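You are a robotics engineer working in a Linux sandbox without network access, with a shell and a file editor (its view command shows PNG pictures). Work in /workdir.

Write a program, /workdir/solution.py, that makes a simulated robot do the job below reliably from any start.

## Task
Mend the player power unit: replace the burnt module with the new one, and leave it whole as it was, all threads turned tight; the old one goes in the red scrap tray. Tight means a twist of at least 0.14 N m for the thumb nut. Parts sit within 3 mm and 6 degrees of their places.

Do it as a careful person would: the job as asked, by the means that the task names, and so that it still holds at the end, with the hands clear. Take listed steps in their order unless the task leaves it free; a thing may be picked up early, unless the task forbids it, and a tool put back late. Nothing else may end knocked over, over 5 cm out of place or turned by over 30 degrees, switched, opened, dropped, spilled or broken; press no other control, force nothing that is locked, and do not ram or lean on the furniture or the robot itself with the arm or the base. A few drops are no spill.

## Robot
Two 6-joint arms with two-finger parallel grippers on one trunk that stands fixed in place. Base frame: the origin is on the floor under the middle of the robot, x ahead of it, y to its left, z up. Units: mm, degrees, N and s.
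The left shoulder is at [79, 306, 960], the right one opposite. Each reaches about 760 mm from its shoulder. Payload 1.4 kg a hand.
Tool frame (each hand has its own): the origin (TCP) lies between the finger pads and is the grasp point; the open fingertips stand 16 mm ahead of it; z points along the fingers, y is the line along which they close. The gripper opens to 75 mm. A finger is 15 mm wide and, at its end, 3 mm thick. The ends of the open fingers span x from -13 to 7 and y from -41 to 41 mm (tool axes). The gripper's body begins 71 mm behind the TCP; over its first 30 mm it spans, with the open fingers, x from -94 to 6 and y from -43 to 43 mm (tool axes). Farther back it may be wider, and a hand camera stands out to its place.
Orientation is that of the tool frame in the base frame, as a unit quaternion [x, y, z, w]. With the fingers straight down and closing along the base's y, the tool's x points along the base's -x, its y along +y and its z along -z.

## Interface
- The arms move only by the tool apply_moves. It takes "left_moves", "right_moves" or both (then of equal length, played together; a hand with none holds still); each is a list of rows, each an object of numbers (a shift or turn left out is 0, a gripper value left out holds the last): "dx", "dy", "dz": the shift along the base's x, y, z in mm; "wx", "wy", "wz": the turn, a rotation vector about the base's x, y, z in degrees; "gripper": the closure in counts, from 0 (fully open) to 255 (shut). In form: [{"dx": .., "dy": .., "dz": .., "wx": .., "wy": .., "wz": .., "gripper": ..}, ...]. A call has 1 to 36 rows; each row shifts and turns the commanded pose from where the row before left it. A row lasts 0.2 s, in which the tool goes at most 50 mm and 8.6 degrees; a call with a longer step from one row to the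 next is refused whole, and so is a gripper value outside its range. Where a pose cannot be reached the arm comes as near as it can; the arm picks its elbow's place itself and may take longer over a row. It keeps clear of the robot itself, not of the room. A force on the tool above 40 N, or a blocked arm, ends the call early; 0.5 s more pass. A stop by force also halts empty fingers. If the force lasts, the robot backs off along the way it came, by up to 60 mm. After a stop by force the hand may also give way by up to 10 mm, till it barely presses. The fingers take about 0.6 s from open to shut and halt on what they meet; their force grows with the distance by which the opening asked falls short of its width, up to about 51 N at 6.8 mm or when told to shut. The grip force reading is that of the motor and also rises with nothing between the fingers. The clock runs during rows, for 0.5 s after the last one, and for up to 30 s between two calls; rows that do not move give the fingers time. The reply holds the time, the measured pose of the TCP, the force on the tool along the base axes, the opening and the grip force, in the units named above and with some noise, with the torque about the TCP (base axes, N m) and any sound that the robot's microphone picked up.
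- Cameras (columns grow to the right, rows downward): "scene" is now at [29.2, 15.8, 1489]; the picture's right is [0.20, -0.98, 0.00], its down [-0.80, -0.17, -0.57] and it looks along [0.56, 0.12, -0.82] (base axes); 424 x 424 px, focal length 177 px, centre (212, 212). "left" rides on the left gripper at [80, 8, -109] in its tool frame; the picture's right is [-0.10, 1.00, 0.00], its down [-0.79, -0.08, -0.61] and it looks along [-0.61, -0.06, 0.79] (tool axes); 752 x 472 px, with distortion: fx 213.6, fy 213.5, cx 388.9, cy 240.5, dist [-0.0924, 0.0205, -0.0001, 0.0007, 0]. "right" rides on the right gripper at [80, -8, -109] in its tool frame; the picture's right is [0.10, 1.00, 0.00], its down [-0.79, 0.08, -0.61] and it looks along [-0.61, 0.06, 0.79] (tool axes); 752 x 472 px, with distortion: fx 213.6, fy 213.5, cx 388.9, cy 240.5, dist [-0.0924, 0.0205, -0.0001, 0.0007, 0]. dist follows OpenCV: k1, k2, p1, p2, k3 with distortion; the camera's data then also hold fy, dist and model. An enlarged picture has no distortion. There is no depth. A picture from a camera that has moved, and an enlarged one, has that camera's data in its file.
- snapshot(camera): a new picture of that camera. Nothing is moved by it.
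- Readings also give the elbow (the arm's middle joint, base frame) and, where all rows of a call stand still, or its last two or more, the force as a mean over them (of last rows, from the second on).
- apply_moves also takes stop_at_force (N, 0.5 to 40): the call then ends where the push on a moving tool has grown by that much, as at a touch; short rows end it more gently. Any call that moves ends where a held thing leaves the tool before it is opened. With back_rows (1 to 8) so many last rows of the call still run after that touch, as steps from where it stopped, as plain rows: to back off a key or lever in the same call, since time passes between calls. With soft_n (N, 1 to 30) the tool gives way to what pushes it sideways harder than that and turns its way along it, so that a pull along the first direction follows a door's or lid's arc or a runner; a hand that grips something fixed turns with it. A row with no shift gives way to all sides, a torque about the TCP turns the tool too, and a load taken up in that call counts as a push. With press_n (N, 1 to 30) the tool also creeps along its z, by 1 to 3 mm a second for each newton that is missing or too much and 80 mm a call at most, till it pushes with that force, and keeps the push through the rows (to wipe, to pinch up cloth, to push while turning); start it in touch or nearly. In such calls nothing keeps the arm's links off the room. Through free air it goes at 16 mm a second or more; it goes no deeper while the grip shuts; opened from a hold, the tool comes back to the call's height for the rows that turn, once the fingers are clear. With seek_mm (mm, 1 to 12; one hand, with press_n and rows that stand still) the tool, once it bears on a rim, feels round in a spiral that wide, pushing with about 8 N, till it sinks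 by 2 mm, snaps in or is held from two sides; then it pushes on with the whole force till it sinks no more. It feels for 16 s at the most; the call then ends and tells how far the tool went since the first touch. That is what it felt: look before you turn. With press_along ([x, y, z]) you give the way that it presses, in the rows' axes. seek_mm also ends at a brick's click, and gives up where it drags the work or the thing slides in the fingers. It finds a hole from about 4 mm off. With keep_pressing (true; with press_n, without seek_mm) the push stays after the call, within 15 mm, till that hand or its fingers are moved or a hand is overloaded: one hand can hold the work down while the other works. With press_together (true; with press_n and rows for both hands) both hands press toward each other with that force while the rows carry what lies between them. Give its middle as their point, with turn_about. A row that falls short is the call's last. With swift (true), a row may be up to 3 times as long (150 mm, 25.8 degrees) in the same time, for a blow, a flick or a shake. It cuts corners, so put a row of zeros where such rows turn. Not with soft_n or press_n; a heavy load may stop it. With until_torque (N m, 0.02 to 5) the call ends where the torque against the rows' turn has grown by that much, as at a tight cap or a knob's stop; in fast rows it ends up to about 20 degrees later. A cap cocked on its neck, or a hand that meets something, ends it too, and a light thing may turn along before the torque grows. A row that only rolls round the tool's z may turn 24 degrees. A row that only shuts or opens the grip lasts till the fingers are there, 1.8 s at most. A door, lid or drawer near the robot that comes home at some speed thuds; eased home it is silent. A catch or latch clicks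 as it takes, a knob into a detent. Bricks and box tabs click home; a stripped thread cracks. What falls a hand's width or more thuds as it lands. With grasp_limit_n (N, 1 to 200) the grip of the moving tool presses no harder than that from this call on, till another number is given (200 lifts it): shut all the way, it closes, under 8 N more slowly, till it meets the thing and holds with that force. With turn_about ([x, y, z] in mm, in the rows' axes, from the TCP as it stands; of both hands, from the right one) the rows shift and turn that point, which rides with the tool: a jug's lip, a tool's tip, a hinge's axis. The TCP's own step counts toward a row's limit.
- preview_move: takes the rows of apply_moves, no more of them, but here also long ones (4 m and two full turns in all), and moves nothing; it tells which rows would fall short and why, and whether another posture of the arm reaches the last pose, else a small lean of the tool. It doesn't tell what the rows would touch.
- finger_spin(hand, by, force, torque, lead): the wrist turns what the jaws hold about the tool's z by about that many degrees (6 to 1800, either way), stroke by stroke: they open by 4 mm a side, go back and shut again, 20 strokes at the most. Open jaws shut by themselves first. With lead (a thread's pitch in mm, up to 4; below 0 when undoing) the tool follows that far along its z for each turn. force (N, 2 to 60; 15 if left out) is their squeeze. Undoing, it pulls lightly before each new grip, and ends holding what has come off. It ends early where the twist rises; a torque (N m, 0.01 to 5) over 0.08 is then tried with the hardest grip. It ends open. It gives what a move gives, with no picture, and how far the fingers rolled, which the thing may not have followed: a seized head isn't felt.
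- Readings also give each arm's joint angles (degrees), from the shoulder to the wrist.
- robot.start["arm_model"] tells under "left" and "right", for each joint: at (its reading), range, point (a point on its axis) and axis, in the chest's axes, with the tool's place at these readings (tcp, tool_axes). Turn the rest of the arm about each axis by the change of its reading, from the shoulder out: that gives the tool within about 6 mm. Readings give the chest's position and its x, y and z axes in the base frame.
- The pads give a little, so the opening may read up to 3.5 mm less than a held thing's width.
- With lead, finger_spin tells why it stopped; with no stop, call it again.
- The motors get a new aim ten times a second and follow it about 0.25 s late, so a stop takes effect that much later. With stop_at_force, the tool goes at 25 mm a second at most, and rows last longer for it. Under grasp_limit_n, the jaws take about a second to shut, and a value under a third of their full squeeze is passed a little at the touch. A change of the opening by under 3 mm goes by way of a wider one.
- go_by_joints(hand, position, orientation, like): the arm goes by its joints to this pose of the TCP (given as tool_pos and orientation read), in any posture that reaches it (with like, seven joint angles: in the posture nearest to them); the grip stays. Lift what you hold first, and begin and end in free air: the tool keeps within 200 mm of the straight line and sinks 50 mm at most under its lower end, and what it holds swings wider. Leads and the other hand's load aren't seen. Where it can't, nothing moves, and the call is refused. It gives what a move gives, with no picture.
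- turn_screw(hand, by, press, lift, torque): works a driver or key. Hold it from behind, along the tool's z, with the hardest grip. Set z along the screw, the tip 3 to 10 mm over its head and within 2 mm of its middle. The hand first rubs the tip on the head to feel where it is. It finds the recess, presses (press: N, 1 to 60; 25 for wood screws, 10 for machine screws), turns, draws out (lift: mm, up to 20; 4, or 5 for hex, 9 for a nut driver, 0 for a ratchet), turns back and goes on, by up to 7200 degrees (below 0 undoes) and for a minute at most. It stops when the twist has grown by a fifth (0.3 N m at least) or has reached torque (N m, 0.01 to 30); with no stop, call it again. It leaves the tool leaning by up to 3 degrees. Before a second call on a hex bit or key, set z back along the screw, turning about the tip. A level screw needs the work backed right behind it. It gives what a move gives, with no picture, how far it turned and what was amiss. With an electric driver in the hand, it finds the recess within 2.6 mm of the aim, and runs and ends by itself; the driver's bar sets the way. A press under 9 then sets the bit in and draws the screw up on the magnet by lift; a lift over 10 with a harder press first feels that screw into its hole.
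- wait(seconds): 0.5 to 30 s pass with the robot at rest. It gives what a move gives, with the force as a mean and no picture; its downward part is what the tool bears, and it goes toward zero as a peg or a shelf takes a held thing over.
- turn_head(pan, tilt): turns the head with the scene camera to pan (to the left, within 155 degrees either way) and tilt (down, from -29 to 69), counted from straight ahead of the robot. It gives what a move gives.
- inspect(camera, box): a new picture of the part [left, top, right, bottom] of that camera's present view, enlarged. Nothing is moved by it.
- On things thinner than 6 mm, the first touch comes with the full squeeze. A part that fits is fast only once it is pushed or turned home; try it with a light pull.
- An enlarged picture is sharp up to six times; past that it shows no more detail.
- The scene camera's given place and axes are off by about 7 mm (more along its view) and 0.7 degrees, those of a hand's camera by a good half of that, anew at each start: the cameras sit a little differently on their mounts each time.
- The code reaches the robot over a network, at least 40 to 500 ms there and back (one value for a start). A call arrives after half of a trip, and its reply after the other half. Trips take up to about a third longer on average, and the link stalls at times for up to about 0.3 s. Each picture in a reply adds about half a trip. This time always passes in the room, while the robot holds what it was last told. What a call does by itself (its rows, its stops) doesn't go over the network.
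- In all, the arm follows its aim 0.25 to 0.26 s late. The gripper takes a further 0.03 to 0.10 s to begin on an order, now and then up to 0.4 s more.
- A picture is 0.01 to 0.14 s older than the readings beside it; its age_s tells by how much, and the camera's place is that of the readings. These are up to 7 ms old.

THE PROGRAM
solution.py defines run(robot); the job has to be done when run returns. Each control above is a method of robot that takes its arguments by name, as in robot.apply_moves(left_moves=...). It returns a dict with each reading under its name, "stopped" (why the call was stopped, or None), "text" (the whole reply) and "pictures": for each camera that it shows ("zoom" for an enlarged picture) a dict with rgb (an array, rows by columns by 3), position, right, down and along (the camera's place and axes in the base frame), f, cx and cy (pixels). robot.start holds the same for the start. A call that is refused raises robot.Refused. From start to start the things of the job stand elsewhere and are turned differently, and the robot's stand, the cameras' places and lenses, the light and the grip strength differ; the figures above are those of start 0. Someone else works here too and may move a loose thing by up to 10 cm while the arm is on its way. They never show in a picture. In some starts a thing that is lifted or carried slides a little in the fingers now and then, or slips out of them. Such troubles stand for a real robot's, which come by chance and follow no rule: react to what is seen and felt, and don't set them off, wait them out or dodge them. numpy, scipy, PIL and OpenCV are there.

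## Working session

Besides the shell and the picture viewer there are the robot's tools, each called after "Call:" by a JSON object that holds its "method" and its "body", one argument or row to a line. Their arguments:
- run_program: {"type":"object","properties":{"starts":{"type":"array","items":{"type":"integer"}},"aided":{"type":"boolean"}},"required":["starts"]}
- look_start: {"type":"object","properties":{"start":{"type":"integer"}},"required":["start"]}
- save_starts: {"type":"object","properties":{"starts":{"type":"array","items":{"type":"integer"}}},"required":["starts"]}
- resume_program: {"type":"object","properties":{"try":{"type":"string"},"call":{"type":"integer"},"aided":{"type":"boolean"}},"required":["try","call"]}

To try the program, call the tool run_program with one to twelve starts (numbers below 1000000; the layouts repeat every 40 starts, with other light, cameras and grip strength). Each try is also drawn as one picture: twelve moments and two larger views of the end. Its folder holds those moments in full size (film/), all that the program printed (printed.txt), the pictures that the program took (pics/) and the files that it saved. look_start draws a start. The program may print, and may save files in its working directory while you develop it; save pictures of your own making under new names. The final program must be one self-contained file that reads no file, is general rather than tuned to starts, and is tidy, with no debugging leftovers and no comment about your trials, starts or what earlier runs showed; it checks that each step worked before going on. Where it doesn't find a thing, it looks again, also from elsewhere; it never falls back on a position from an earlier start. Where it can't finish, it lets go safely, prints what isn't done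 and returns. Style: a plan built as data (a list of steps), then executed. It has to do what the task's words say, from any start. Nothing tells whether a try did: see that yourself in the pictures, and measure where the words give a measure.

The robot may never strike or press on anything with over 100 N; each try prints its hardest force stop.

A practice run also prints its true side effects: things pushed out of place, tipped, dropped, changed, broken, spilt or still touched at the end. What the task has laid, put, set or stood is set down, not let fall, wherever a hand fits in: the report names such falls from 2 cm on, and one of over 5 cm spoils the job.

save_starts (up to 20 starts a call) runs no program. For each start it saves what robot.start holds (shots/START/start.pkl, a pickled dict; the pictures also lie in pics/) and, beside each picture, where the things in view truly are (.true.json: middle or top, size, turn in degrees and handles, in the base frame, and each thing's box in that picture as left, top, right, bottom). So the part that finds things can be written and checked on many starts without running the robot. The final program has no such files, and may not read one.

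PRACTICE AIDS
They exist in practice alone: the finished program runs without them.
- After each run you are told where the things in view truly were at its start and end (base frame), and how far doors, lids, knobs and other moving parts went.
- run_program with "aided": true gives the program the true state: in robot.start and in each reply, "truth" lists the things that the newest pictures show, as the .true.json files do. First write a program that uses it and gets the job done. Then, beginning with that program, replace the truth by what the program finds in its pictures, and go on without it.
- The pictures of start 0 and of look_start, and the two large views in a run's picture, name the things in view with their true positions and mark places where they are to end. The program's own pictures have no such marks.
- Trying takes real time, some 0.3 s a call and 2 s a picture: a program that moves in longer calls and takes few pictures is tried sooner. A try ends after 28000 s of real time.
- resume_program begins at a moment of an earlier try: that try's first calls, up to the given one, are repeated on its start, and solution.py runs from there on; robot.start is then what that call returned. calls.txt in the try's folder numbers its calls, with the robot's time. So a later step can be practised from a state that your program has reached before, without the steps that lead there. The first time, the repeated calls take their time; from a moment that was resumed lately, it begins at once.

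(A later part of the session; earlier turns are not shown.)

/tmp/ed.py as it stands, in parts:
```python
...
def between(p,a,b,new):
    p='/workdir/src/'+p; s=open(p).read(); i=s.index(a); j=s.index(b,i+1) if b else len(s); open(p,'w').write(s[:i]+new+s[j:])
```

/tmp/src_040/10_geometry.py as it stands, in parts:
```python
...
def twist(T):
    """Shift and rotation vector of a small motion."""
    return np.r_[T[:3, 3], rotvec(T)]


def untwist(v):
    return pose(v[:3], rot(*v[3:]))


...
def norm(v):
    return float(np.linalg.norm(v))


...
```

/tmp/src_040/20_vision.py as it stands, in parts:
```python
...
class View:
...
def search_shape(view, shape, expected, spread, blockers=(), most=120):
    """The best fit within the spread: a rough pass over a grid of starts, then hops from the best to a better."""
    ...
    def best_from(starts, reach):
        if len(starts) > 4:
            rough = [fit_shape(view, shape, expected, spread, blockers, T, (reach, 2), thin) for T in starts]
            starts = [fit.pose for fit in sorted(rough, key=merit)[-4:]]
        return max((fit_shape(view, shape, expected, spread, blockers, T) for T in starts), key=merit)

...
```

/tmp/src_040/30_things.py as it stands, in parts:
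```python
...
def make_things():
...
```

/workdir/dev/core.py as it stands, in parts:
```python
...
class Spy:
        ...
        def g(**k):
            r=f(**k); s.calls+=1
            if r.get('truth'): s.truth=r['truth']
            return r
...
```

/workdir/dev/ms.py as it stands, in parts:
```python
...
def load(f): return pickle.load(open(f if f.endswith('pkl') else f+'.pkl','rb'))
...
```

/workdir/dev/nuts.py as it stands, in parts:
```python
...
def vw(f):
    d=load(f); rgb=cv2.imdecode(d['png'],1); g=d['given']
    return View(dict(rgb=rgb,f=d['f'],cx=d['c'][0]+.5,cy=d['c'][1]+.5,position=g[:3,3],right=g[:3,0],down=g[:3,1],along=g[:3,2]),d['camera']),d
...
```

```bash
cd /workdir; cat src/85_job.py src/90_run.py
```

```text
# ---------------------------------------------------------------- the steps of the job

STROKE = 200.0                          # degrees that the wrist turns a nut at a time
PITCH = 0.8
STROKE_RISE = PITCH * STROKE / 360
TIGHT, TIGHT_ENOUGH = 0.22, 0.19        # N m as they read, with about 0.025 of the wrist's own friction
BEARING = 10.0                          # N on the nut, so that the unit does not turn along
PROBES = ((0, 0), (0, 0), (1.2, 0), (-1.2, 0), (0, 1.2), (0, -1.2))    # where a part feels for its mate
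GAZES = ((12, 55), (24, 49), (2, 60), (12, 44))         # pan and tilt of the head


class Job(Hands):
    """Each step reads the state that it finds, so that it can be begun again after a setback."""

    def __init__(self, robot):
        super().__init__(robot)
        self.home = None                # where the unit stood
        self.gazes = cycle(GAZES)

    def recover(self):
        for arm in (self.left, self.right):
            self.withdraw(arm)
        if not self.bench.unit_found:
            self.locate_unit()

    def locate_unit(self):
        """Find the unit with the head camera, from another angle each time, then look at it from close by."""
        bench = self.bench
        pan, tilt = next(self.gazes)
        self.link.call("turn_head", pan=pan, tilt=tilt)
        views = self.overview()
        bench.find_unit(views)
        bench.find_fixtures(views[-1])
        arm = self.go_over(apply(self.world.unit(), (0, 0, 54)), 45, self.left)
        if arm is None:
            bench.unit_found = False
            raise Setback("neither hand can get a view of the power unit")
        if not bench.held_by(arm):
            bench.see_fingers(arm)
        bench.see_unit(arm)
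        return views

    def note_loose(self, views):
        """Note where the things stand that the unit and the hands have to keep clear of."""
        for thing in (self.things[name] for name in ("tray", "pad", "new module")):
            if thing.on in (None, "bench"):
                self.bench.note(thing, [views[1], views[0], views[2]])

    def survey(self):
        views = self.locate_unit()
        self.bench.find_fixtures(views[-1])
        self.note_loose(views)

    def slide_unit(self, way):
        """Slide the closed unit by the cover's knob, bearing part of its weight."""
        arm, cover, world = self.left, self.things["cover"], self.world
        self.close_in(arm, cover, self.planner.knob_grip(world.unit(), way[-1]), cover.grip.width)
        self.shut_on(arm, cover, cover.grip.width)
        hold = inv(world.unit()) @ arm.tool()
        if self.home is None:
            self.home = world.unit()
        try:
            arm.push(-2.5)
            for T in way:
                arm.line(T @ hold, step=10, down=-2.5)
            goal = way[-1] @ hold
            arm.line(blend(pose(np.r_[arm.tool()[:2, 3], goal[2, 3]], arm.tool()[:3, :3]), goal, 1.9), step=6, down=-2.5)
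            arm.push(0)
        finally:
            T = arm.tool() @ inv(hold)
            world.state[World.UNIT] = *T[:2, 3], yaw_of(T)
            world.loosen(World.UNIT, (3, 3, 2))
        arm.grip(cover.grip.width + Planner.SPARE)
        arm.shift(dz=Planner.HOVER)
        self.bench.see_unit(arm)
        if np.greater(apart(world.unit(), way[-1]), (20, 10)).any():
            raise Setback("the power unit has not come along")

    def draw_near(self):
        self.slide_unit(self.planner.working_place())

    def put_back(self):
        self.note_loose(self.overview())
        self.slide_unit(self.planner.way_home(self.home))

    def nut_pose(self, T, turn):
        """The tool upright round a nut at this pose, turned by that much from the middle of the wrist's range."""
        return flat(*T[:3, 3], self.left.heading(T[:3, 3]) + turn) @ self.things[NUTS[0]].grip_pose()

    def see_nut(self, nut):
        """How high the nut stands over its seat."""
        self.world.loosen(World.UNIT, (1.5, 1.5, 1))
        self.bench.see_unit(self.left)
        if not any(self.bench.see(self.left, nut, slack) for slack in ((0.5, 0.5, 2, 1, 1, 0.1), (1, 1, 4, 3, 3, 0.1))):
            self.lose(nut, "does not show on its stud")
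        height = self.bench.off_seat(nut)[2]
        nut.place = shifted(nut.seat.place, dz=height)
        return height

    def go_to_nut(self, nut, turn):
        T = self.bench.pose(nut)
        self.close_in(self.left, nut, inv(T) @ self.nut_pose(T, turn), nut.grip.width)

    def turn_nut(self, nut, strokes):
        """Strokes of the wrist; counted below zero they screw the nut on, and their light grip slips once it is down."""
        way = np.sign(strokes)
        for _ in range(abs(strokes)):
            self.left.settle(self.nut_pose(self.bench.pose(nut), -way * STROKE / 2), 1.5)
            arc = [self.nut_pose(self.bench.pose(nut), way * turn) for turn in np.linspace(-STROKE / 2, STROKE / 2, 10)]
            loaded = [shifted(T, dz=min(0, 2.5 * way)) for T in arc[1:]]
            self.left.follow([nut.grip.width - 2.5, *loaded, arc[-1], nut.grip.width + 10, *arc[-2::-1]], swift=True)
            nut.place = shifted(nut.seat.place, dz=max(0, self.bench.off_seat(nut)[2] + way * STROKE_RISE))

    def unscrew(self, name):
        nut, arm = self.things[name], self.left
        if nut.on == "unit":
            self.go_to_nut(nut, -STROKE / 2)
            for _ in range(7):
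                near_end = self.see_nut(nut) > nut.seat.rest - 1.2
                self.turn_nut(nut, 3)
                if near_end:
                    break
            self.see_nut(nut)
            arm.settle(self.nut_pose(self.bench.pose(nut), -STROKE / 2), 1)
            self.draw_off(nut)
        self.lay_aside(nut)

    def draw_off(self, thing):
        """Pull the thing straight up off the unit, no harder than it takes."""
        arm = self.left
        self.shut_on(arm, thing, thing.grip.width)
        held, start = inv(arm.tool()) @ self.bench.pose(thing), arm.tool()

        def rise():
            return arm.tool()[2, 3] - start[2, 3]
        for pull in (3, 4.5, 6, 7.5, 9) if thing.seat.snaps else ():
            arm.push(-pull)
            if rise() > 3:
                break
        for height in (11, thing.seat.lift + 4):
            arm.line(shifted(start, dz=height), step=6, down=-thing.weight)
            if rise() < height - 6:
                arm.line(start, step=6, down=0)
                raise Setback(f"the {thing.name} does not come off")
        thing.on, thing.place, thing.width, arm.lead = arm.name, held, thing.grip.width, np.zeros(6)
        self.world.loosen(World.UNIT, (1, 1, 1))
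        self.in_hand(arm, thing)

    def lay_aside(self, thing):
        """Leave the thing on the bench, clear of the unit."""
        for _ in range(4):
            if thing.on is None:
                self.search(thing)
            if thing.on == "bench":
                unit = Obstacles([(solid, self.bench.pose(part)) for part in self.bench.unit_parts() for solid in part.solids])
                if unit.clearance(outline_at(thing, self.bench.pose(thing))) > 7:
                    return
                self.pick_up(thing, self.left)
            self.hand_over(self.bench.arms[thing.on], thing, self.left)
        raise Setback(f"the {thing.name} does not lie clear of the unit")

    def free(self, thing):
        """Take a part that sits on the unit into the left hand."""
        inside = thing.name in INNER_PARTS
        if inside and not self.holding:
            self.stand_back(self.left)
            self.hold_unit()
        self.close_in(self.left, thing, thing.grip_pose(lean=25 if inside else None), thing.grip.width)
        self.draw_off(thing)

    def take_off(self, name):
        thing = self.things[name]
        if thing.on == "unit":
            self.free(thing)
        self.lay_aside(thing)

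    def in_tray(self, thing):
        """Whether the thing lies in the tray, as a fresh look at the tray shows."""
        bench, tray = self.bench, self.things["tray"]
        if tray.on and apart(bench.pose(tray), bench.pose(thing))[0] > 150:
            return False
        if not (tray.on and bench.see(bench.arms[thing.seen_by], tray)):
            self.search(tray)
        return (np.abs(apply(inv(bench.pose(tray)) @ bench.pose(thing), thing.middle)) < (40, 36, 22)).all()

    def scrap(self, name):
        thing, tray = self.things[name], self.things["tray"]
        if thing.on == "unit":
            self.free(thing)
        self.stand_back(self.right)
        for _ in range(4):
            if thing.on is None or thing.on == "bench" and thing.seen_by == "scene":
                self.search(thing)
            if thing.on == "bench":
                if self.in_tray(thing):
                    return
                self.pick_up(thing, self.left)
            arm = self.bench.arms[thing.on]
            self.search(tray, arm)
            tool = self.planner.tray_spot(arm, thing)
            if tool is None:
                self.hand_over(arm, thing, self.other(arm))
                self.pick_up(thing, self.other(arm))
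                continue
            self.travel(arm, shifted(tool, dz=30))
            if not self.bench.see(arm, tray):
                self.lose(tray, "does not show where it stood")
            self.lay_down(arm, thing, tool)
        raise Setback(f"the {thing.name} does not lie in the tray")

    def over_seat(self, thing, height):
        """The tool's pose that brings the held thing that high over its seat."""
        seat = self.world.unit() @ thing.seat.place
        usual = self.nut_pose(seat, STROKE / 2) if thing.name in NUTS else seat @ thing.grip_pose()
        poses = [seat @ flat(0, 0, height, turn) @ inv(thing.place) for turn in thing.turns]
        return min(poses, key=lambda T: apart(T, usual)[1])

    def lower(self, thing):
        """Lower the held thing till it is borne; gives how high it then stands over its seat."""
        for _ in range(int(thing.seat.entry / 4) + 4):
            if self.left.sink(4) > 3 + 2.5 * thing.weight:
                break
        return self.bench.off_seat(thing)[2]

    def gauge(self, nut):
        """Touch the cover with the held nut: a picture gives its direction well, but hardly its distance."""
        arm, bench = self.left, self.bench
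        inward = self.world.unit()[:3, 0] * -0.3 * nut.seat.place[0, 3]
        for height in (nut.seat.entry + 7, 4):
            arm.line(shifted(self.over_seat(nut, height), *inward))
        error = self.lower(nut)
        if abs(error) > 4:
            raise Setback(f"the {nut.name} meets the cover {error:.1f} mm from where it should")
        sight = apply(bench.pose(nut), NUT_DISC) - arm.eye()
        bench.put(nut, arm.name, shifted(bench.pose(nut), *(-error * sight / sight[2])))
        arm.shift(dz=nut.seat.entry + 8)
        arm.line(self.over_seat(nut, nut.seat.entry + 6))
        bench.see_unit(arm)

    def offer(self, thing):
        """Bring the held thing over its mate, looking at both on the way down."""
        arm, bench, seat = self.left, self.bench, thing.seat
        self.travel(arm, self.over_seat(thing, seat.lift + 12))
        bench.see_unit(arm)
        if not self.in_hand(arm, thing):
            raise Setback(f"the {thing.name} does not show in the fingers")
        arm.settle(self.over_seat(thing, seat.entry + 9), 1.5)
        if thing.name != "cover":       # it hides the case from here on
            bench.see_unit(arm)
        self.in_hand(arm, thing)
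        if thing.name in NUTS:
            self.gauge(thing)

    def rub_in(self, thing):
        """Circle the held thing on its mate under a light load, so that it drops in where it fits."""
        middle = self.over_seat(thing, self.bench.off_seat(thing)[2])
        spiral = [rot(z=angle) @ (6 * np.sin(np.radians(angle / 6)), 0, 0) for angle in range(0, 1081, 40)]
        self.left.push(1.5)
        self.left.follow([shifted(middle, *offset) for offset in spiral], down=1.5)
        return self.lower(thing)

    def press_home(self, thing):
        """Whether it snaps in under a push, and then stands a pull that is lighter than the unit."""
        for force in (3, 5.5, 8):
            self.left.push(force)
            if "snap" in self.link.heard:
                self.left.push(-2)
                return self.bench.off_seat(thing)[2] < 3
        self.left.push(0)
        return False

    def mate(self, thing):
        """Get the thing into the left hand and put it onto its mate."""
        arm, seat = self.left, thing.seat
        self.fetch(thing, arm)
        self.stand_back(self.right)
        self.offer(thing)
        self.link.heard = ""
        for probe in PROBES:
            arm.settle(shifted(self.over_seat(thing, seat.entry + 2), *probe), 0.7)
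            height = self.lower(thing)
            if height > seat.rest + 1:
                height = self.rub_in(thing)
            if arm.opening() < thing.width - GIVE or height < -4:
                break
            if height < seat.inside and (not seat.snaps or self.press_home(thing)):
                return
        raise Setback(f"the {thing.name} does not go home; it stands {height:.1f} mm over its seat")

    def fit(self, name):
        thing, arm, bench = self.things[name], self.left, self.bench
        if thing.on == "unit":
            self.free(thing)
        self.mate(thing)
        arm.push(0.5 + thing.weight)
        self.let_go(arm, thing, "unit")
        if name != "cover":
            bench.see_unit(arm)
        if not bench.see(arm, thing, (2, 2, 2, 3, 3, 3)):
            self.lose(thing, "does not show on its seat")
        if not bench.on_seat(thing, max(2, thing.seat.entry / 2)):
            raise Setback(f"the {name} does not lie flat on its seat")
        thing.place = thing.seat.place
        bench.see_unit(arm)

    def screw_on(self, name):
        nut, arm = self.things[name], self.left
        if nut.on == "unit":
            self.go_to_nut(nut, STROKE / 2)
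        else:
            self.mate(nut)
            arm.push(0.5)
            self.bench.put(nut, "unit", self.world.unit() @ shifted(nut.seat.place, dz=nut.seat.rest))
            arm.grip(nut.grip.width + 10)
        for _ in range(9):
            strokes = max(0, round(self.see_nut(nut) / STROKE_RISE)) + 2
            self.turn_nut(nut, -min(strokes, 4))
            if strokes <= 4 and self.tighten(nut) > TIGHT_ENOUGH and self.see_nut(nut) < 2:
                return arm.shift(dz=Planner.HOVER)
        if self.see_nut(nut) > nut.seat.rest - 1.2:
            arm.settle(self.nut_pose(self.bench.pose(nut), STROKE / 2), 1)
            self.draw_off(nut)
        raise Setback(f"the {name} does not turn tight")

    def tighten(self, nut):
        """A slow turn with the hardest grip; gives the greatest twist that it met, as a mean of three readings."""
        arm, twists, turn = self.left, [0, 0, 0], 0
        arm.settle(self.nut_pose(self.bench.pose(nut), STROKE / 4), 1)
        arm.grip(0)
        arm.push(BEARING)
        start = arm.tool()
        while turn < 0.6 * STROKE and np.mean(twists[-3:]) < TIGHT:
            turn += 3 if max(twists[-2:]) > TIGHT / 2 else 9
            arm.line(turned(start, rot(z=-turn), start[:3, 3]), rows=2, down=BEARING)
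            twists.append(arm.reading("ft_torque")[2])
        arm.push(0)
        arm.grip(nut.grip.width + 10)
        return np.convolve(twists, np.ones(3) / 3).max()

    def stand_clear(self):
        for arm in (self.right, self.left):
            self.stand_back(arm)

    def empty_hands(self):
        """Set down whatever is still held."""
        for arm in (self.left, self.right):
            self.withdraw(arm)
            thing = self.bench.held_by(arm)
            if thing:
                self.set_down(arm, thing, self.planner.halfway(arm, thing, arm))


# ---------------------------------------------------------------- the plan

PLAN = [
    ("survey",),
    ("draw_near",),
    ("unscrew", "left nut"),
    ("unscrew", "right nut"),
    ("take_off", "cover"),
    ("take_off", "clamp"),
    ("take_off", "heat sink"),
    ("scrap", "burnt module"),
    ("fit", "new module"),
    ("fit", "heat sink"),
    ("fit", "clamp"),
    ("fit", "cover"),
    ("screw_on", "right nut"),
    ("screw_on", "left nut"),
    ("put_back",),
    ("stand_clear",),
]
RETREAT = [("empty_hands",), ("stand_clear",)]
ATTEMPTS = 10


def carry_out(job, step):
    """Whether the step was done, in one of several attempts."""
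    for attempt in range(ATTEMPTS):
        try:
            if attempt:
                job.recover()
            getattr(job, step[0])(*step[1:])
            return True
        except Setback as setback:
            print(f"{' '.join(step)}: {setback}")
    return False


def run(robot):
    job = Job(robot)
    for index, step in enumerate(PLAN):
        if not carry_out(job, step):
            for last_step in RETREAT:
                carry_out(job, last_step)
            print("Not done:", "; ".join(" ".join(step) for step in PLAN[index:]))
            return
    print("The power unit is mended.")
```

```bash
cd /workdir; cat dev/core.py | head -30; echo ...; cat dev/harness.py; cat stub.sh build.sh; cat solution.py; cat dev/ed.py dev/restore.py dev/nuts.py
```

```text
"""loads the program's sources, plus dev helpers"""
import glob,pickle,os,json,time
for _f in sorted(glob.glob('/workdir/src/[0-9]*.py')): exec(compile(open(_f).read(),_f,'exec'))
np.set_printoptions(suppress=True,precision=2,linewidth=170)
def load(f): return pickle.load(open(f if f.endswith('pkl') else f+'.pkl','rb'))
def keep(view,name,world=None,**more):
    cv2.imwrite(name+'.png',view.rgb[...,::-1])
    pic=dict(rgb=view.rgb,f=view.focal,cx=view.centre[0]+.5,cy=view.centre[1]+.5,position=view.given[:3,3],right=view.given[:3,0],down=view.given[:3,1],along=view.given[:3,2])
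    pickle.dump(dict(pic=pic,camera=view.camera,C=None if world is None else world.camera(view),U=None if world is None else world.unit(),state=None if world is None else world.state,**more),open(name+'.pkl','wb'))
def box_points(T,x0,x1,y0,y1,z0,z1): return apply(T,[(x,y,z) for x in(x0,x1) for y in(y0,y1) for z in(z0,z1)])
def draw(view,items,f=None,sc=1.5):
    im=cv2.resize(view.rgb[...,::-1].copy(),None,fx=sc,fy=sc,interpolation=cv2.INTER_CUBIC)
    for shape,T,*bl in items:
        e=shape.visible(T,*bl)
        for u in view.project(apply(T,e[:,0])):
            if np.abs(u).max()<5000: cv2.circle(im,tuple(int(x) for x in (u+.5)*sc),1,(0,255,0),-1)
    if view.camera!='scene': im=np.ascontiguousarray(im[::-1,::-1])
    if f: cv2.imwrite(f,im)
    return im
def sheet(ims,cols,f='/workdir/v.png',sc=1):
    h=max(i.shape[0] for i in ims); w=max(i.shape[1] for i in ims); rows=-(-len(ims)//cols); M=np.zeros((rows*h,cols*w,3),np.uint8)
    for k,i in enumerate(ims): M[k//cols*h:k//cols*h+i.shape[0],k%cols*w:k%cols*w+i.shape[1]]=i
    cv2.imwrite(f,cv2.resize(M,None,fx=sc,fy=sc,interpolation=cv2.INTER_AREA))
def rectify(view,T,z,x0,x1,y0,y1,s,grid=10):
    X,Y=np.meshgrid(np.arange(x0,x1,1/s),np.arange(y1,y0,-1/s))
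    uv=view.project(apply(T,np.stack([X,Y,X*0+z],-1))).astype(np.float32)
    im=cv2.remap(view.rgb[...,::-1].copy(),uv[...,0],uv[...,1],cv2.INTER_CUBIC)
    if grid:
        for x in range(int(np.ceil(x0/grid))*grid,int(x1),grid):
            u=int(round((x-x0)*s)); im[::4,u]=(0,255,0); cv2.putText(im,str(x),(u+1,12),0,.4,(0,255,255))
...
"""runs the plan with logging, state dumps per step and resume"""
from core import *
import core, traceback, sys
LOG=open('log.txt','a',buffering=1)
def log(*a): print(*a,file=LOG)
def plain(v):
    if isinstance(v,(list,tuple)): return all(plain(x) for x in v)
    if isinstance(v,(dict,set)): return all(plain(x) for x in (v.values() if isinstance(v,dict) else v))
    return v is None or isinstance(v,(np.ndarray,np.generic,float,int,str,bool))
def objects(job):
    o=dict(job=job,bench=job.bench,world=job.world,left=job.left,right=job.right); o.update(job.things); return o
STATIC={'size','paint','faces','grip','seat','turns','corners','middle','outline','name','mounts'}
def dump(job,f,**more): pickle.dump(dict(objs={n:{k:v for k,v in o.__dict__.items() if k not in STATIC and plain(v)} for n,o in objects(job).items()},**more),open(f,'wb'))
def both(*a): log('!!!!!',*a); print(*a)
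core.print=both
class Dev:
    def __init__(s,robot,resume=None):
        s.r=Spy(robot); first=robot.start; s.step=0; s.n=0
        if first['t']>0:
            d=load(resume); s.r.start=load(d['start']); s.startfile=d['start']
        else:
            s.startfile=os.getcwd()+'/start.pkl'; pickle.dump(first,open(s.startfile,'wb'))
        s.job=job=Job(s.r)
        if first['t']>0:
            job.link.readings=first; s.step=d['step']; s.r.calls=d['calls']
            for n,o in objects(job).items(): o.__dict__.update(d['objs'].get(n,{}))
        s.patch()
    def t(s): return '%5.1f #%d'%(s.job.link.readings['t'],s.r.calls)
    def patch(s):
        job=s.job; w=job.world; b=job.bench; search,learn,call=w.search,w.learn,job.link.call
        names={id(t.shape):t.name for t in job.things.values()}
        def search2(view,shape,parent,local,slack,blockers=()):
            t0=time.time(); f=search(view,shape,parent,local,slack,blockers); s.n+=1; nm=names.get(id(shape),'fingers')
            E=inv(w.camera(view))@parent(w.state)@local; d=twist(inv(E)@f.pose); tag='v%03d_%s'%(s.n,nm.replace(' ',''))
            log(s.t(),tag,view.camera[0],'sc %.2f n %d'%(f.score,f.count),'d',d[:3].round(1),d[3:].round(1),'%.1fs'%(time.time()-t0))
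            back=inv(w.camera(view)); cv2.imwrite(tag+'.jpg',draw(view,[(shape,f.pose,[(x,back@T) for x,T in blockers])],sc=1))
            pickle.dump(dict(png=cv2.imencode('.png',view.rgb)[1],f=view.focal,c=view.centre,given=view.given,camera=view.camera,C=w.camera(view),E=E,fit=tuple(f),U=w.unit(),blockers=[(x,back@T) for x,T in blockers],truth=s.r.truth),open(tag+'.pkl','wb'))
            return f
        w.search=search2
        po=b.pick_out
        def po2(view,thing,rise=None):
            t0=time.time(); S=po(view,thing,rise); T=S[0].pose if S else None; s.n+=1; tag='v%03d_find_%s'%(s.n,thing.name.replace(' ',''))
            log(s.t(),tag,view.camera[0],['%.2f %s y%.0f t%.0f'%(x.worth,x.middle.round(0),yaw_of(x.pose),tilt_of(x.pose)) for x in S],'%.1fs'%(time.time()-t0))
            cv2.imwrite(tag+'.jpg',draw(view,[] if T is None else [(thing.shape,inv(w.camera(view))@T)],sc=1))
            pickle.dump(dict(png=cv2.imencode('.png',view.rgb)[1],f=view.focal,c=view.centre,given=view.given,camera=view.camera,C=w.camera(view),U=w.unit(),truth=s.r.truth,known={n:(t.on,t.place) for n,t in b.things.items()}),open(tag+'.pkl','wb'))
            return S
        b.pick_out=po2
        def call2(name,**k):
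            r=call(name,**k)
            if name in('apply_moves','finger_spin','wait'):
                arm=job.right if 'right_moves' in k or k.get('hand')=='right' else job.left; h=arm.name; T=inv(w.unit())@arm.tool()
                fr=sys._getframe(1); st=[]
                while fr and len(st)<9:
                    if fr.f_code.co_name not in('call','follow','line','<genexpr>','call2') and 'src' in fr.f_code.co_filename: st.append(fr.f_code.co_name)
                    fr=fr.f_back
                extra=[l for l in r['text'].split('\n') if not l.startswith(('t:','left_','right_','chest','head pan','left joints','right joints','stops so','stopped in'))]
                log(s.t(),h[0],'<'.join(st[:2]),'U',(T@inv(PINCH))[:3,3].round(1),'F',r[h+'_contact_force'],*(['Mz',r[h+'_ft_torque'][2]] if 'tighten' in st else []),'op',r[h+'_opening'],('lead %.1f'%(arm.linkage.forward(arm.joints()+arm.lead)-arm.linkage.forward(arm.joints()))[2,3] if arm.lead.any() else ''),(r['stopped'] or ''),extra or '')
            return r
        job.link.call=call2
        osf=b.off_seat
        def os2(thing):
            v=osf(thing); fr=sys._getframe(1); fr.f_code.co_name!='turn_nut' and log('      off',thing.name,fr.f_code.co_name,v.round(2),'tilt %.1f'%tilt_of(b.pose(thing)),s.true(thing)); return v
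        b.off_seat=os2
    TRUE={'clamp':'heat sink clamp','case':'power unit case'}
    def true(s,thing):
        tr={t['name']:t for t in s.r.truth or []}; c=tr.get('power unit case')
        if not c: return ''
        U=inv(flat(*c['centre'][:2],750,c['yaw'])); key=s.TRUE.get(thing.name,thing.name); key='nut' if 'nut' in key else key
        return [(apply(U,t['centre']).round(0).tolist(),t.get('tilt'),*([wrap(t['yaw']-c['yaw'])] if key=='nut' else [])) for n,t in tr.items() if n==key or (key in n and key!='heat sink')]
    def save(s,tag=None):
        dump(s.job,'state%s.pkl'%(s.step if tag is None else tag),step=s.step,calls=s.r.calls,start=s.startfile)
    def go(s,upto=99,tries=1):
        job=s.job
        while s.step<min(upto,len(PLAN)):
            step=PLAN[s.step]; s.save(); log('=====',s.step,step,s.t(),time.strftime('%H:%M:%S'),'cpu %.0f'%time.process_time()); t0=time.time()
            try:
                if tries>1: ok=carry_out(job,step)
                else: getattr(job,step[0])(*step[1:]); ok=True
            except Exception as e:
                ok=False; log(traceback.format_exc()); print('step',s.step,step,s.t(),repr(e)[:200])
            if not ok: s.save('_fail'); return False
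            s.step+=1
        s.save(); log('===== end',s.step,s.t()); print('reached step',s.step,s.t()); return True
def start_no(): return int(os.getcwd().split('start')[-1])
def dropper(d,plan,seed=0):
    """opens the fingers during a carry, as a slip would; plan: {(step index): number of drops}"""
    job=d.job; call=job.link.call; rng=np.random.default_rng(seed); plan=dict(plan)
    def call3(name,**k):
        h='left' if 'left_moves' in k else 'right'; arm=job.bench.arms[h]; th=job.bench.held_by(arm)
        if name=='apply_moves' and k.get('swift') and th and plan.get(d.step,0)>0 and len(k[h+'_moves'])>3 and arm.opening()>th.width-GIVE:
            plan[d.step]-=1; rows=[dict(r) for r in k[h+'_moves']]; i=int(rng.integers(0,len(rows)-1)); rows=rows[:i+3]
            rows[i]['gripper']=counts(min(75,th.width+8)); call(name,**{h+'_moves':rows},swift=True)
            r=dict(call(name,**{h+'_moves':[{'gripper':counts(th.width-SQUEEZE)},{},{},{},{},{}]})); r['stopped']='DROP TEST row %d of %d'%(i,len(k[h+'_moves']))
            d.r.snapshot(camera='scene'); log('   DROPPED',th.name,d.true(th)); return r
        return call(name,**k)
    job.link.call=call3
#!/bin/sh
# dev stub; $1 = state pkl to resume from
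cd /workdir; R=None; [ -n "$1" ] && R="'/workdir/$1'"
cat > solution.py <<F
import sys; sys.path.insert(0,'/workdir/dev')
from harness import *
def run(robot): Dev(robot,$R).go(upto=${2:-99},tries=2)
F
#!/bin/sh
# final program from the sources
cd /workdir; cat src/[0-9]*.py > solution.py; python3 -c "import ast;ast.parse(open('solution.py').read())" && wc solution.py
import sys; sys.path.insert(0,'/workdir/dev')
from harness import *
def run(robot): Dev(robot,None).go(upto=99,tries=2)
def sub(p,a,b,n=1):
    p='/workdir/src/'+p; s=open(p).read(); assert s.count(a)>=1,(p,a); assert n!=1 or s.count(a)==1,(p,a,s.count(a)); open(p,'w').write(s.replace(a,b))
def between(p,a,b,new):
    p='/workdir/src/'+p; s=open(p).read(); i=s.index(a); j=s.index(b,i+1) if b else len(s); open(p,'w').write(s[:i]+new+s[j:])
import sys; sys.path.insert(0,'/workdir/dev')
from plan40 import *
def restore(run,tag):
    d=load(f'/workdir/runs/{run}/state{tag}.pkl'); job=Job(Fake(load(f'/workdir/runs/{run}/start.pkl')))
    o=dict(job=job,bench=job.bench,world=job.world,left=job.left,right=job.right); o.update(job.things)
    for n,x in o.items(): x.__dict__.update(d['objs'].get(n,{}))
    for a in (job.left,job.right): place(a,REST[a.name])
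    return job
def tell_grasp(job,th,g):
    T=job.bench.pose(th); tool=T@g.grip; a=g.arm
    return '%s w%d lean %.0f yaw %.0f side %.0f skew %.0f pinch z %.1f margin %.0f'%(a.name,g.width,lean_of(tool),wrap(hand_yaw(tool)-a.heading(tool[:3,3])),np.degrees(np.arcsin(tool[2,1])),norm(rotvec(g.grip@g.held))if 0 else apart(g.grip,inv(g.held))[1],(tool@inv(PINCH))[2,3]-job.world.bench()[2,3],a.margin(tool))
import sys; sys.path.insert(0,'/workdir/dev')
from core import *
def vw(f):
    d=load(f); rgb=cv2.imdecode(d['png'],1); g=d['given']
    return View(dict(rgb=rgb,f=d['f'],cx=d['c'][0]+.5,cy=d['c'][1]+.5,position=g[:3,3],right=g[:3,0],down=g[:3,1],along=g[:3,2]),d['camera']),d
def shp(hub=6,bore=3.75,col=ANY):
    s=Shape(1.2).prism(circle(0,0,10.8),4,14,ORANGE,0.4).patch(circle(0,0,3.1,12),14,col,1.5)
    return s.prism(circle(0,0,hub,16),0,4,ORANGE).patch(circle(0,0,bore,16),0,ANY,1.5,-UP).patch(circle(0,0,hub-.2,24),0,ANY,1.5,-UP)
if __name__=='__main__':
  flip=pose((0,0,18),rot(x=180)); ims=[]
  S=shp()
  for st in (0,2,3,7):
    for f in sorted(glob.glob(f'/workdir/runs/032_start{st}/v*nut.pkl')):
        if 'find' in f: continue
        v,d=vw(f); T=d['fit'][0]; sp=np.diag(np.square([2,2,2,2,2,.1]))
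        a=fit_shape(v,S,T,sp,d['blockers']); b=fit_shape(v,S,T@flip,sp,d['blockers'])
        ud=st==0 and int(f.split('/v')[-1][:3])>140
        print(f[-28:],'UD' if ud else '  ','%.2f %d  %.2f %d  diff %.2f'%(a.score,a.count,b.score,b.count,merit(b)-merit(a)),'<<<' if ud!=(merit(b)>merit(a)) else '')
        if ud and len(ims)<6: ims.append(draw(v,[(S,b.pose,d['blockers'])],sc=1))
  sheet(ims,3,sc=.7)
```

```bash
cd /workdir/dev; cat > t1.py <<'E'
from nuts import *
import collections
D=collections.defaultdict(list)
for f in sorted(glob.glob('/workdir/runs/0[34]*/v*.pkl')):
    if 'find' in f or int(f.split('runs/')[1][:3])<38: continue
    d=load(f)
    if 'fit' not in d or len(d['fit'])<5: continue
    T,sc,n,_,ev=d['fit']; D[f.split('_')[-1][:-4]].append((sc*n/(n+10),(sc+ev)/2*n/(n+10)))
for k,v in D.items():
    v=np.array(v); print(k,len(v),'old',np.percentile(v[:,0],(0,2,10,50)),'new',np.percentile(v[:,1],(0,2,10,50)))
E
python3 t1.py; cd ../runs; grep -h "off .* lower" 040_*/log.txt 038_*/log.txt 037_*/log.txt | awk '{print $2,$3,$4,$5,$6,$7,$8,$9}' | sort | cut -c1-60 | awk '{printf "%s | ", $0; if (NR%3==0) print ""}' | head -60; grep -B6 "does not come off" 040_start34/log.txt | cut -c1-170
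```

```text
cover 266 old [0.66 0.69 0.84 0.96] new [0.68 0.71 0.85 0.96]
fingers 28 old [0.72 0.78 0.84 0.88] new [0.7  0.76 0.83 0.88]
newmodule 489 old [0.   0.43 0.64 0.84] new [0.   0.42 0.66 0.83]
tray 54 old [0.61 0.63 0.72 0.8 ] new [0.59 0.61 0.66 0.74]
leftnut 95 old [0.4  0.45 0.47 0.8 ] new [0.38 0.43 0.45 0.8 ]
rightnut 96 old [0.42 0.43 0.46 0.79] new [0.38 0.41 0.44 0.79]
case 95 old [0.73 0.77 0.83 0.89] new [0.7  0.76 0.81 0.87]
clamp 42 old [0.52 0.63 0.72 0.86] new [0.49 0.64 0.71 0.83]
heatsink 37 old [0.77 0.8  0.84 0.93] new [0.64 0.7  0.83 0.91]
burntmodule 51 old [0.76 0.79 0.8  0.85] new [0.76 0.77 0.79 0.84]
clamp lower [ -0.34 -11.04 7.74] tilt 2.2 | clamp lower [ 0.28 -0.11 0.73] tilt 0.2 | clamp lower [ 0.92 -1.41 8.83] tilt 0.2 | 
clamp lower [ 3.52 -3.35 1.95] tilt 0.9 | clamp lower [-0.21 0.49 5.42] tilt 0.4 [([-19.0, | clamp lower [-0.41 0.26 5.97] tilt 0.1 [([-18.0, | 
clamp lower [-0.75 -0.47 -0.11] tilt 0.1 [([-20.0, | clamp lower [-0.76 0.2 -0.6 ] tilt 0.2 | clamp lower [-0.82 1.67 12.6 ] tilt 0.5 | 
clamp lower [-1.06 0.69 1.52] tilt 0.1 [([-20.0, | clamp lower [-1.07 1.13 2.03] tilt 0.2 [([-21.0, | clamp lower [-1.25 7.41 2.26] tilt 1.2 [([-23.0, | 
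clamp lower [-1.28 0.98 1.56] tilt 0.3 [([-20.0, | clamp lower [-1.39 0.68 -0.71] tilt 0.3 [([-19.0, | clamp lower [0.39 0.77 2.62] tilt 0.5 [([-20.0, | 
cover lower [ 0.27 -1.65 -0.77] tilt 0.3 | cover lower [ 0.45 0.2 10.04] tilt 0.3 | cover lower [ 0.51 0.62 -0.17] tilt 0.3 | 
cover lower [-0.44 0.39 -0.85] tilt 0.7 [([0.0, | cover lower [-0.45 -0.12 -0.67] tilt 0.1 [([0.0, | heat sink lower [ 0.24 0.04 -0.7 ] | 
heat sink lower [ 0.29 0.12 -1.17] tilt | heat sink lower [-0.17 0.94 -1.16] tilt 0.1 | heat sink lower [-0.18 0.62 -0.47] tilt 0.6 | 
left nut lower [ 0.5 -2.71 4.05] tilt | left nut lower [ 1.04 -0.04 4.81] tilt | left nut lower [ 2.07 -0.79 4.75] tilt | 
left nut lower [-0.28 -0.16 6.69] tilt 0.1 | left nut lower [0.4 0.15 4.83] tilt 0.3 | left nut lower [23.45 0.39 -0.11] tilt 0.3 | 
left nut lower [23.53 -0.1 -1.68] tilt 0.2 | left nut lower [23.7 0.59 0.65] tilt 0.7 | left nut lower [23.96 -2.23 -2.07] tilt 0.2 | 
new module lower [ 0.01 -0.08 6.16] tilt | new module lower [ 0.01 -0.57 -0.42] tilt | new module lower [ 0.09 -0.33 5.86] tilt | 
new module lower [ 0.17 -0.09 4.84] tilt | new module lower [ 0.24 0.52 -0.38] tilt | new module lower [ 0.26 0.52 -0.19] tilt | 
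new module lower [ 0.34 -0.27 1.07] tilt | new module lower [ 0.41 0.53 -0.02] tilt | new module lower [ 0.44 -0.12 -0.56] tilt | 
new module lower [ 0.47 -0.54 5.65] tilt | new module lower [ 0.51 -0.17 5.74] tilt | new module lower [ 0.55 -0.1 5.41] tilt | 
new module lower [ 0.71 -0.24 4.13] tilt | new module lower [ 0.76 -1. 4.46] tilt | new module lower [-0.03 0.92 0.04] tilt 0.3 | 
new module lower [-0.05 0.79 0.03] tilt 0.1 | new module lower [-0.05 3.27 7.6 ] tilt | new module lower [-0.11 -0.15 0.1 ] tilt | 
new module lower [-0.12 0.03 4.56] tilt 0.1 | new module lower [-0.14 0.28 0.71] tilt 0.2 | new module lower [-0.15 -0.23 4.67] tilt 0.2 | 
new module lower [-0.15 0.49 4.73] tilt 0.2 | new module lower [-0.17 1.1 5.97] tilt 0.0 | new module lower [-0.18 2.53 6.97] tilt 0.1 | 
new module lower [-0.27 0.45 4.67] tilt 0.3 | new module lower [-0.28 1.06 1.87] tilt 0.3 | new module lower [-0.29 0.67 2.21] tilt 0.4 | 
new module lower [-0.35 0.24 -0.41] tilt 0.1 | new module lower [-0.39 0.25 4.47] tilt 0.5 | new module lower [-0.4 -0.13 4.76] tilt 0.2 | 
new module lower [-0.4 0.17 4.36] tilt 0.2 | new module lower [-0.46 3.07 8.01] tilt 0.5 | new module lower [-0.48 0.2 5.07] tilt 0.2 | 
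new module lower [-0.53 2.5 8.43] tilt 0.6 | new module lower [-0.58 -0.12 -0.7 ] tilt | new module lower [-0.59 0.55 0.14] tilt 0.2 | 
new module lower [-0.63 0.1 0.22] tilt 0.4 | new module lower [-0.68 0.1 -0.16] tilt 0.3 | new module lower [-0.7 2.33 3.69] tilt 0.5 | 
new module lower [-0.72 0.2 1.01] tilt 0.4 | new module lower [-0.74 0.3 0.73] tilt 0.3 | new module lower [-0.83 -0.05 5.85] tilt 0.1 | 
new module lower [-0.85 0.35 6.58] tilt 0.4 | new module lower [-0.95 0.57 6.03] tilt 0.1 | new module lower [-0.96 -0.3 -0.1 ] tilt | 
new module lower [-0.96 0.16 0.61] tilt 0.1 | new module lower [-1.08 0.06 5.76] tilt 0.1 | new module lower [-1.08 4.07 1.92] tilt 0.4 | 
new module lower [-1.14 -0.55 5.97] tilt 0.4 | new module lower [-1.18 0.45 0.02] tilt 0.2 | new module lower [-1.19 0.24 5.15] tilt 0.2 | 
new module lower [-1.4 -0.1 5.55] tilt 0.1 | new module lower [-1.57 -0.26 -1.73] tilt 0.1 | new module lower [-1.57 -1.55 2.46] tilt 0.4 | 
new module lower [-1.61 0.82 -0.03] tilt 0.3 | new module lower [-1.68 0.44 1.01] tilt 0.2 | new module lower [-1.78 0.31 -0.06] tilt 0.1 | 
new module lower [-2.22 0.68 -1.8 ] tilt | new module lower [-3.16 0.34 0.09] tilt 0.9 | new module lower [0.05 1.22 0.15] tilt 0.2 | 
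new module lower [0.05 1.75 6.62] tilt 0.6 | new module lower [0.06 1.46 6.5 ] tilt | new module lower [0.13 0.28 0.07] tilt 0.3 | 
new module lower [0.33 0.05 5.54] tilt 0.2 | new module lower [0.33 0.4 4.77] tilt 0.2 | new module lower [0.54 2.1 3.9 ] tilt | 
new module lower [0.56 0.6 5.87] tilt 0.6 | new module lower [0.61 0.93 6.18] tilt 0.2 | new module lower [0.67 0.92 0. ] tilt | 
new module lower [0.75 0.88 0.06] tilt 0.3 | new module lower [0.77 2.19 7.31] tilt 0.6 | new module lower [0.85 2.01 4.37] tilt 0.4 | 
new module lower [0.89 1.88 3.67] tilt 0.2 | new module lower [0.9 0.33 0.34] tilt 0.1 | new module lower [0.9 1.61 1.87] tilt 0.1 | 
new module lower [0.95 2.29 6.9 ] tilt | new module lower [0.98 1.02 6.39] tilt 0.4 | new module lower [1.1 0.03 4.44] tilt 0.3 | 
new module lower [1.15 1.35 1.9 ] tilt | new module lower [1.3 0.38 0.13] tilt 0.1 | new module lower [2.09 0.7 4.59] tilt 0.5 | 
right nut lower [ 0.2 -0.34 4.9 ] | right nut lower [ 0.71 -0.52 5.03] tilt | right nut lower [ 0.71 -1.14 4.86] tilt | 
right nut lower [-0.86 -0.83 5.01] tilt 0.6 | right nut lower [-22.85 0.78 -1.39] tilt 0.1 | right nut lower [-23.4 0.71 -1.96] tilt 0.4 | 
right nut lower [-23.57 -0.16 -1.27] tilt 0.1 | right nut lower [-23.65 0.31 -2.49] tilt 0.1 | right nut lower [0.42 1.65 8.58] tilt 0.3 | 
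431.6 #213 l push<draw_off U [-20.8  -4.7  48.2] F [-0.1, 0.8, -3.9] op 10.2 lead 9.0  ['heard: snap']
432.9 #214 l push<draw_off U [-20.5  -4.7  48.3] F [-0.7, -0.7, -3.5] op 10.2 lead 13.5  
434.2 #215 l push<draw_off U [-19.2   2.9  60.4] F [1.2, -0.7, -0.2] op 10.2 lead 18.5  ['heard: pop']
435.2 #216 l draw_off<free U [-20.3  -2.9  57.8] F [1.7, -1.2, 0.4] op 10.2   
436.5 #217 l draw_off<free U [-19.   -6.4  65.2] F [-1.2, -0.1, -0.3] op 10.2   
437.8 #218 l draw_off<free U [-19.9  -4.3  47.4] F [-0.6, 0.7, 1.3] op 10.2   ['heard: snap']
!!!!! take_off clamp: the clamp does not come off
```

```bash
cd /workdir/dev; cat > e1.py <<'E'
from ed import *
between('20_vision.py','    hops = [(shape.period * count',None,'''    hops = [(shape.period * count, 0, 0, 0, 0, 0) for count in (1, 2) if shape.period]
    hops += [error / size * length for error, size in zip(errors, sizes)
             for length in shape.grain * np.array([0.7, 1.5]) if length < 3 * size]
    sight = np.r_[expected[:3, 3] @ expected[:3, :3] / norm(expected[:3, 3]), 0, 0, 0]
    while True:
        groups = [hops] * bool(hops and best.score < 0.95) + [[4 * sight, 8 * sight]] * bool(best.even < 0.98)
        hopped = max((best_from([best.pose @ untwist(np.multiply(hop, side)) for hop in group for side in (1, -1)], shape.grain)
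                      for group in groups), key=merit, default=best)
        if merit(hopped) < merit(best) + 0.01:
            return best
        best = hopped


def merit(fit):
    return (fit.score + fit.even) / 2 * fit.count / (fit.count + 10)
''')
E
python3 e1.py; cat > t2.py <<'E'
from nuts import *
import sys
T=make_things(); names={t.name.replace(' ',''):t for t in T.values()}
for f in sorted(glob.glob('/workdir/runs/'+sys.argv[1])):
    if 'find' in f: continue
    k=f.split('_')[-1][:-4]
    if k not in names: continue
    v,d=vw(f); P,sc,n,_,ev=d['fit']; sh=names[k].shape
    sp=np.diag(np.square([2.5,2,2.5,2,4,2]))
    t0=time.time(); g=search_shape(v,sh,d['E'],sp,d['blockers']); 
    dd=twist(inv(P)@g.pose)
    if norm(dd[:3])>1.5 or '-a' in sys.argv: print(f[-32:],'old %.2f %.2f new %.2f %.2f'%(sc,ev,g.score,g.even),dd.round(1),'%.1fs'%(time.time()-t0))
E
python3 t2.py '040_start34/v*heatsink.pkl' -a;  python3 t2.py '040_start[12]*/v*heatsink.pkl'; python3 t2.py '040_*/v*clamp.pkl'; python3 t2.py '040_start15/v*module.pkl'
```

```text
ns/040_start34/v072_heatsink.pkl old 0.98 0.96 new 0.99 0.98 [ 0.1  0.  -0.1  0.1  0.   0. ] 1.7s
ns/040_start34/v074_heatsink.pkl old 1.00 1.00 new 1.00 1.00 [-0.2  0.2  0.1  0.3  0.   0.3] 1.2s
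ns/040_start34/v075_heatsink.pkl old 0.99 0.98 new 0.99 0.98 [-0.  -0.3  0.  -0.5 -0.  -0.8] 1.8s
ns/040_start34/v076_heatsink.pkl old 0.97 0.93 new 0.97 0.93 [-0.   0.   0.   0.1 -0.   0.1] 1.6s
ns/040_start34/v133_heatsink.pkl old 0.98 0.93 new 0.96 0.89 [-0.5 -0.   0.5 -0.1  0.2 -0. ] 1.0s
ns/040_start34/v134_heatsink.pkl old 0.99 0.97 new 0.99 0.97 [-0.  0.  0.  0.  0.  0.] 1.1s
ns/040_start34/v135_heatsink.pkl old 0.98 0.90 new 1.00 1.00 [-2.6 -0.3  2.2 -0.5  1.1 -0.5] 0.9s
ns/040_start34/v136_heatsink.pkl old 0.98 0.94 new 0.98 0.94 [ 0.2 -0.1 -0.2 -0.2 -0.1 -0.2] 1.8s
ns/040_start34/v138_heatsink.pkl old 0.86 0.66 new 0.92 0.87 [-0.8  0.6  0.7  0.2  0.3  0.2] 1.5s
ns/040_start34/v140_heatsink.pkl old 0.92 0.84 new 0.94 0.89 [ 0.3  0.3 -0.3  0.6 -0.1  0.6] 1.6s
ns/040_start34/v142_heatsink.pkl old 0.89 0.74 new 0.89 0.74 [-0.1 -0.   0.1 -0.   0.  -0. ] 1.5s
ns/040_start15/v141_heatsink.pkl old 0.81 0.54 new 0.89 0.89 [ 0.1 -1.6 -0.1  0.4 -0.1  0.3] 1.7s
ns/040_start25/v066_heatsink.pkl old 1.00 1.00 new 0.94 0.83 [ 2.2 -0.1 -1.3 -0.2 -0.8 -0.8] 3.0s
/runs/040_start15/v152_clamp.pkl old 0.61 0.55 new 0.83 0.81 [ 1.1 -1.4 -1.4 -2.4 -0.8 -2.1] 0.8s
```

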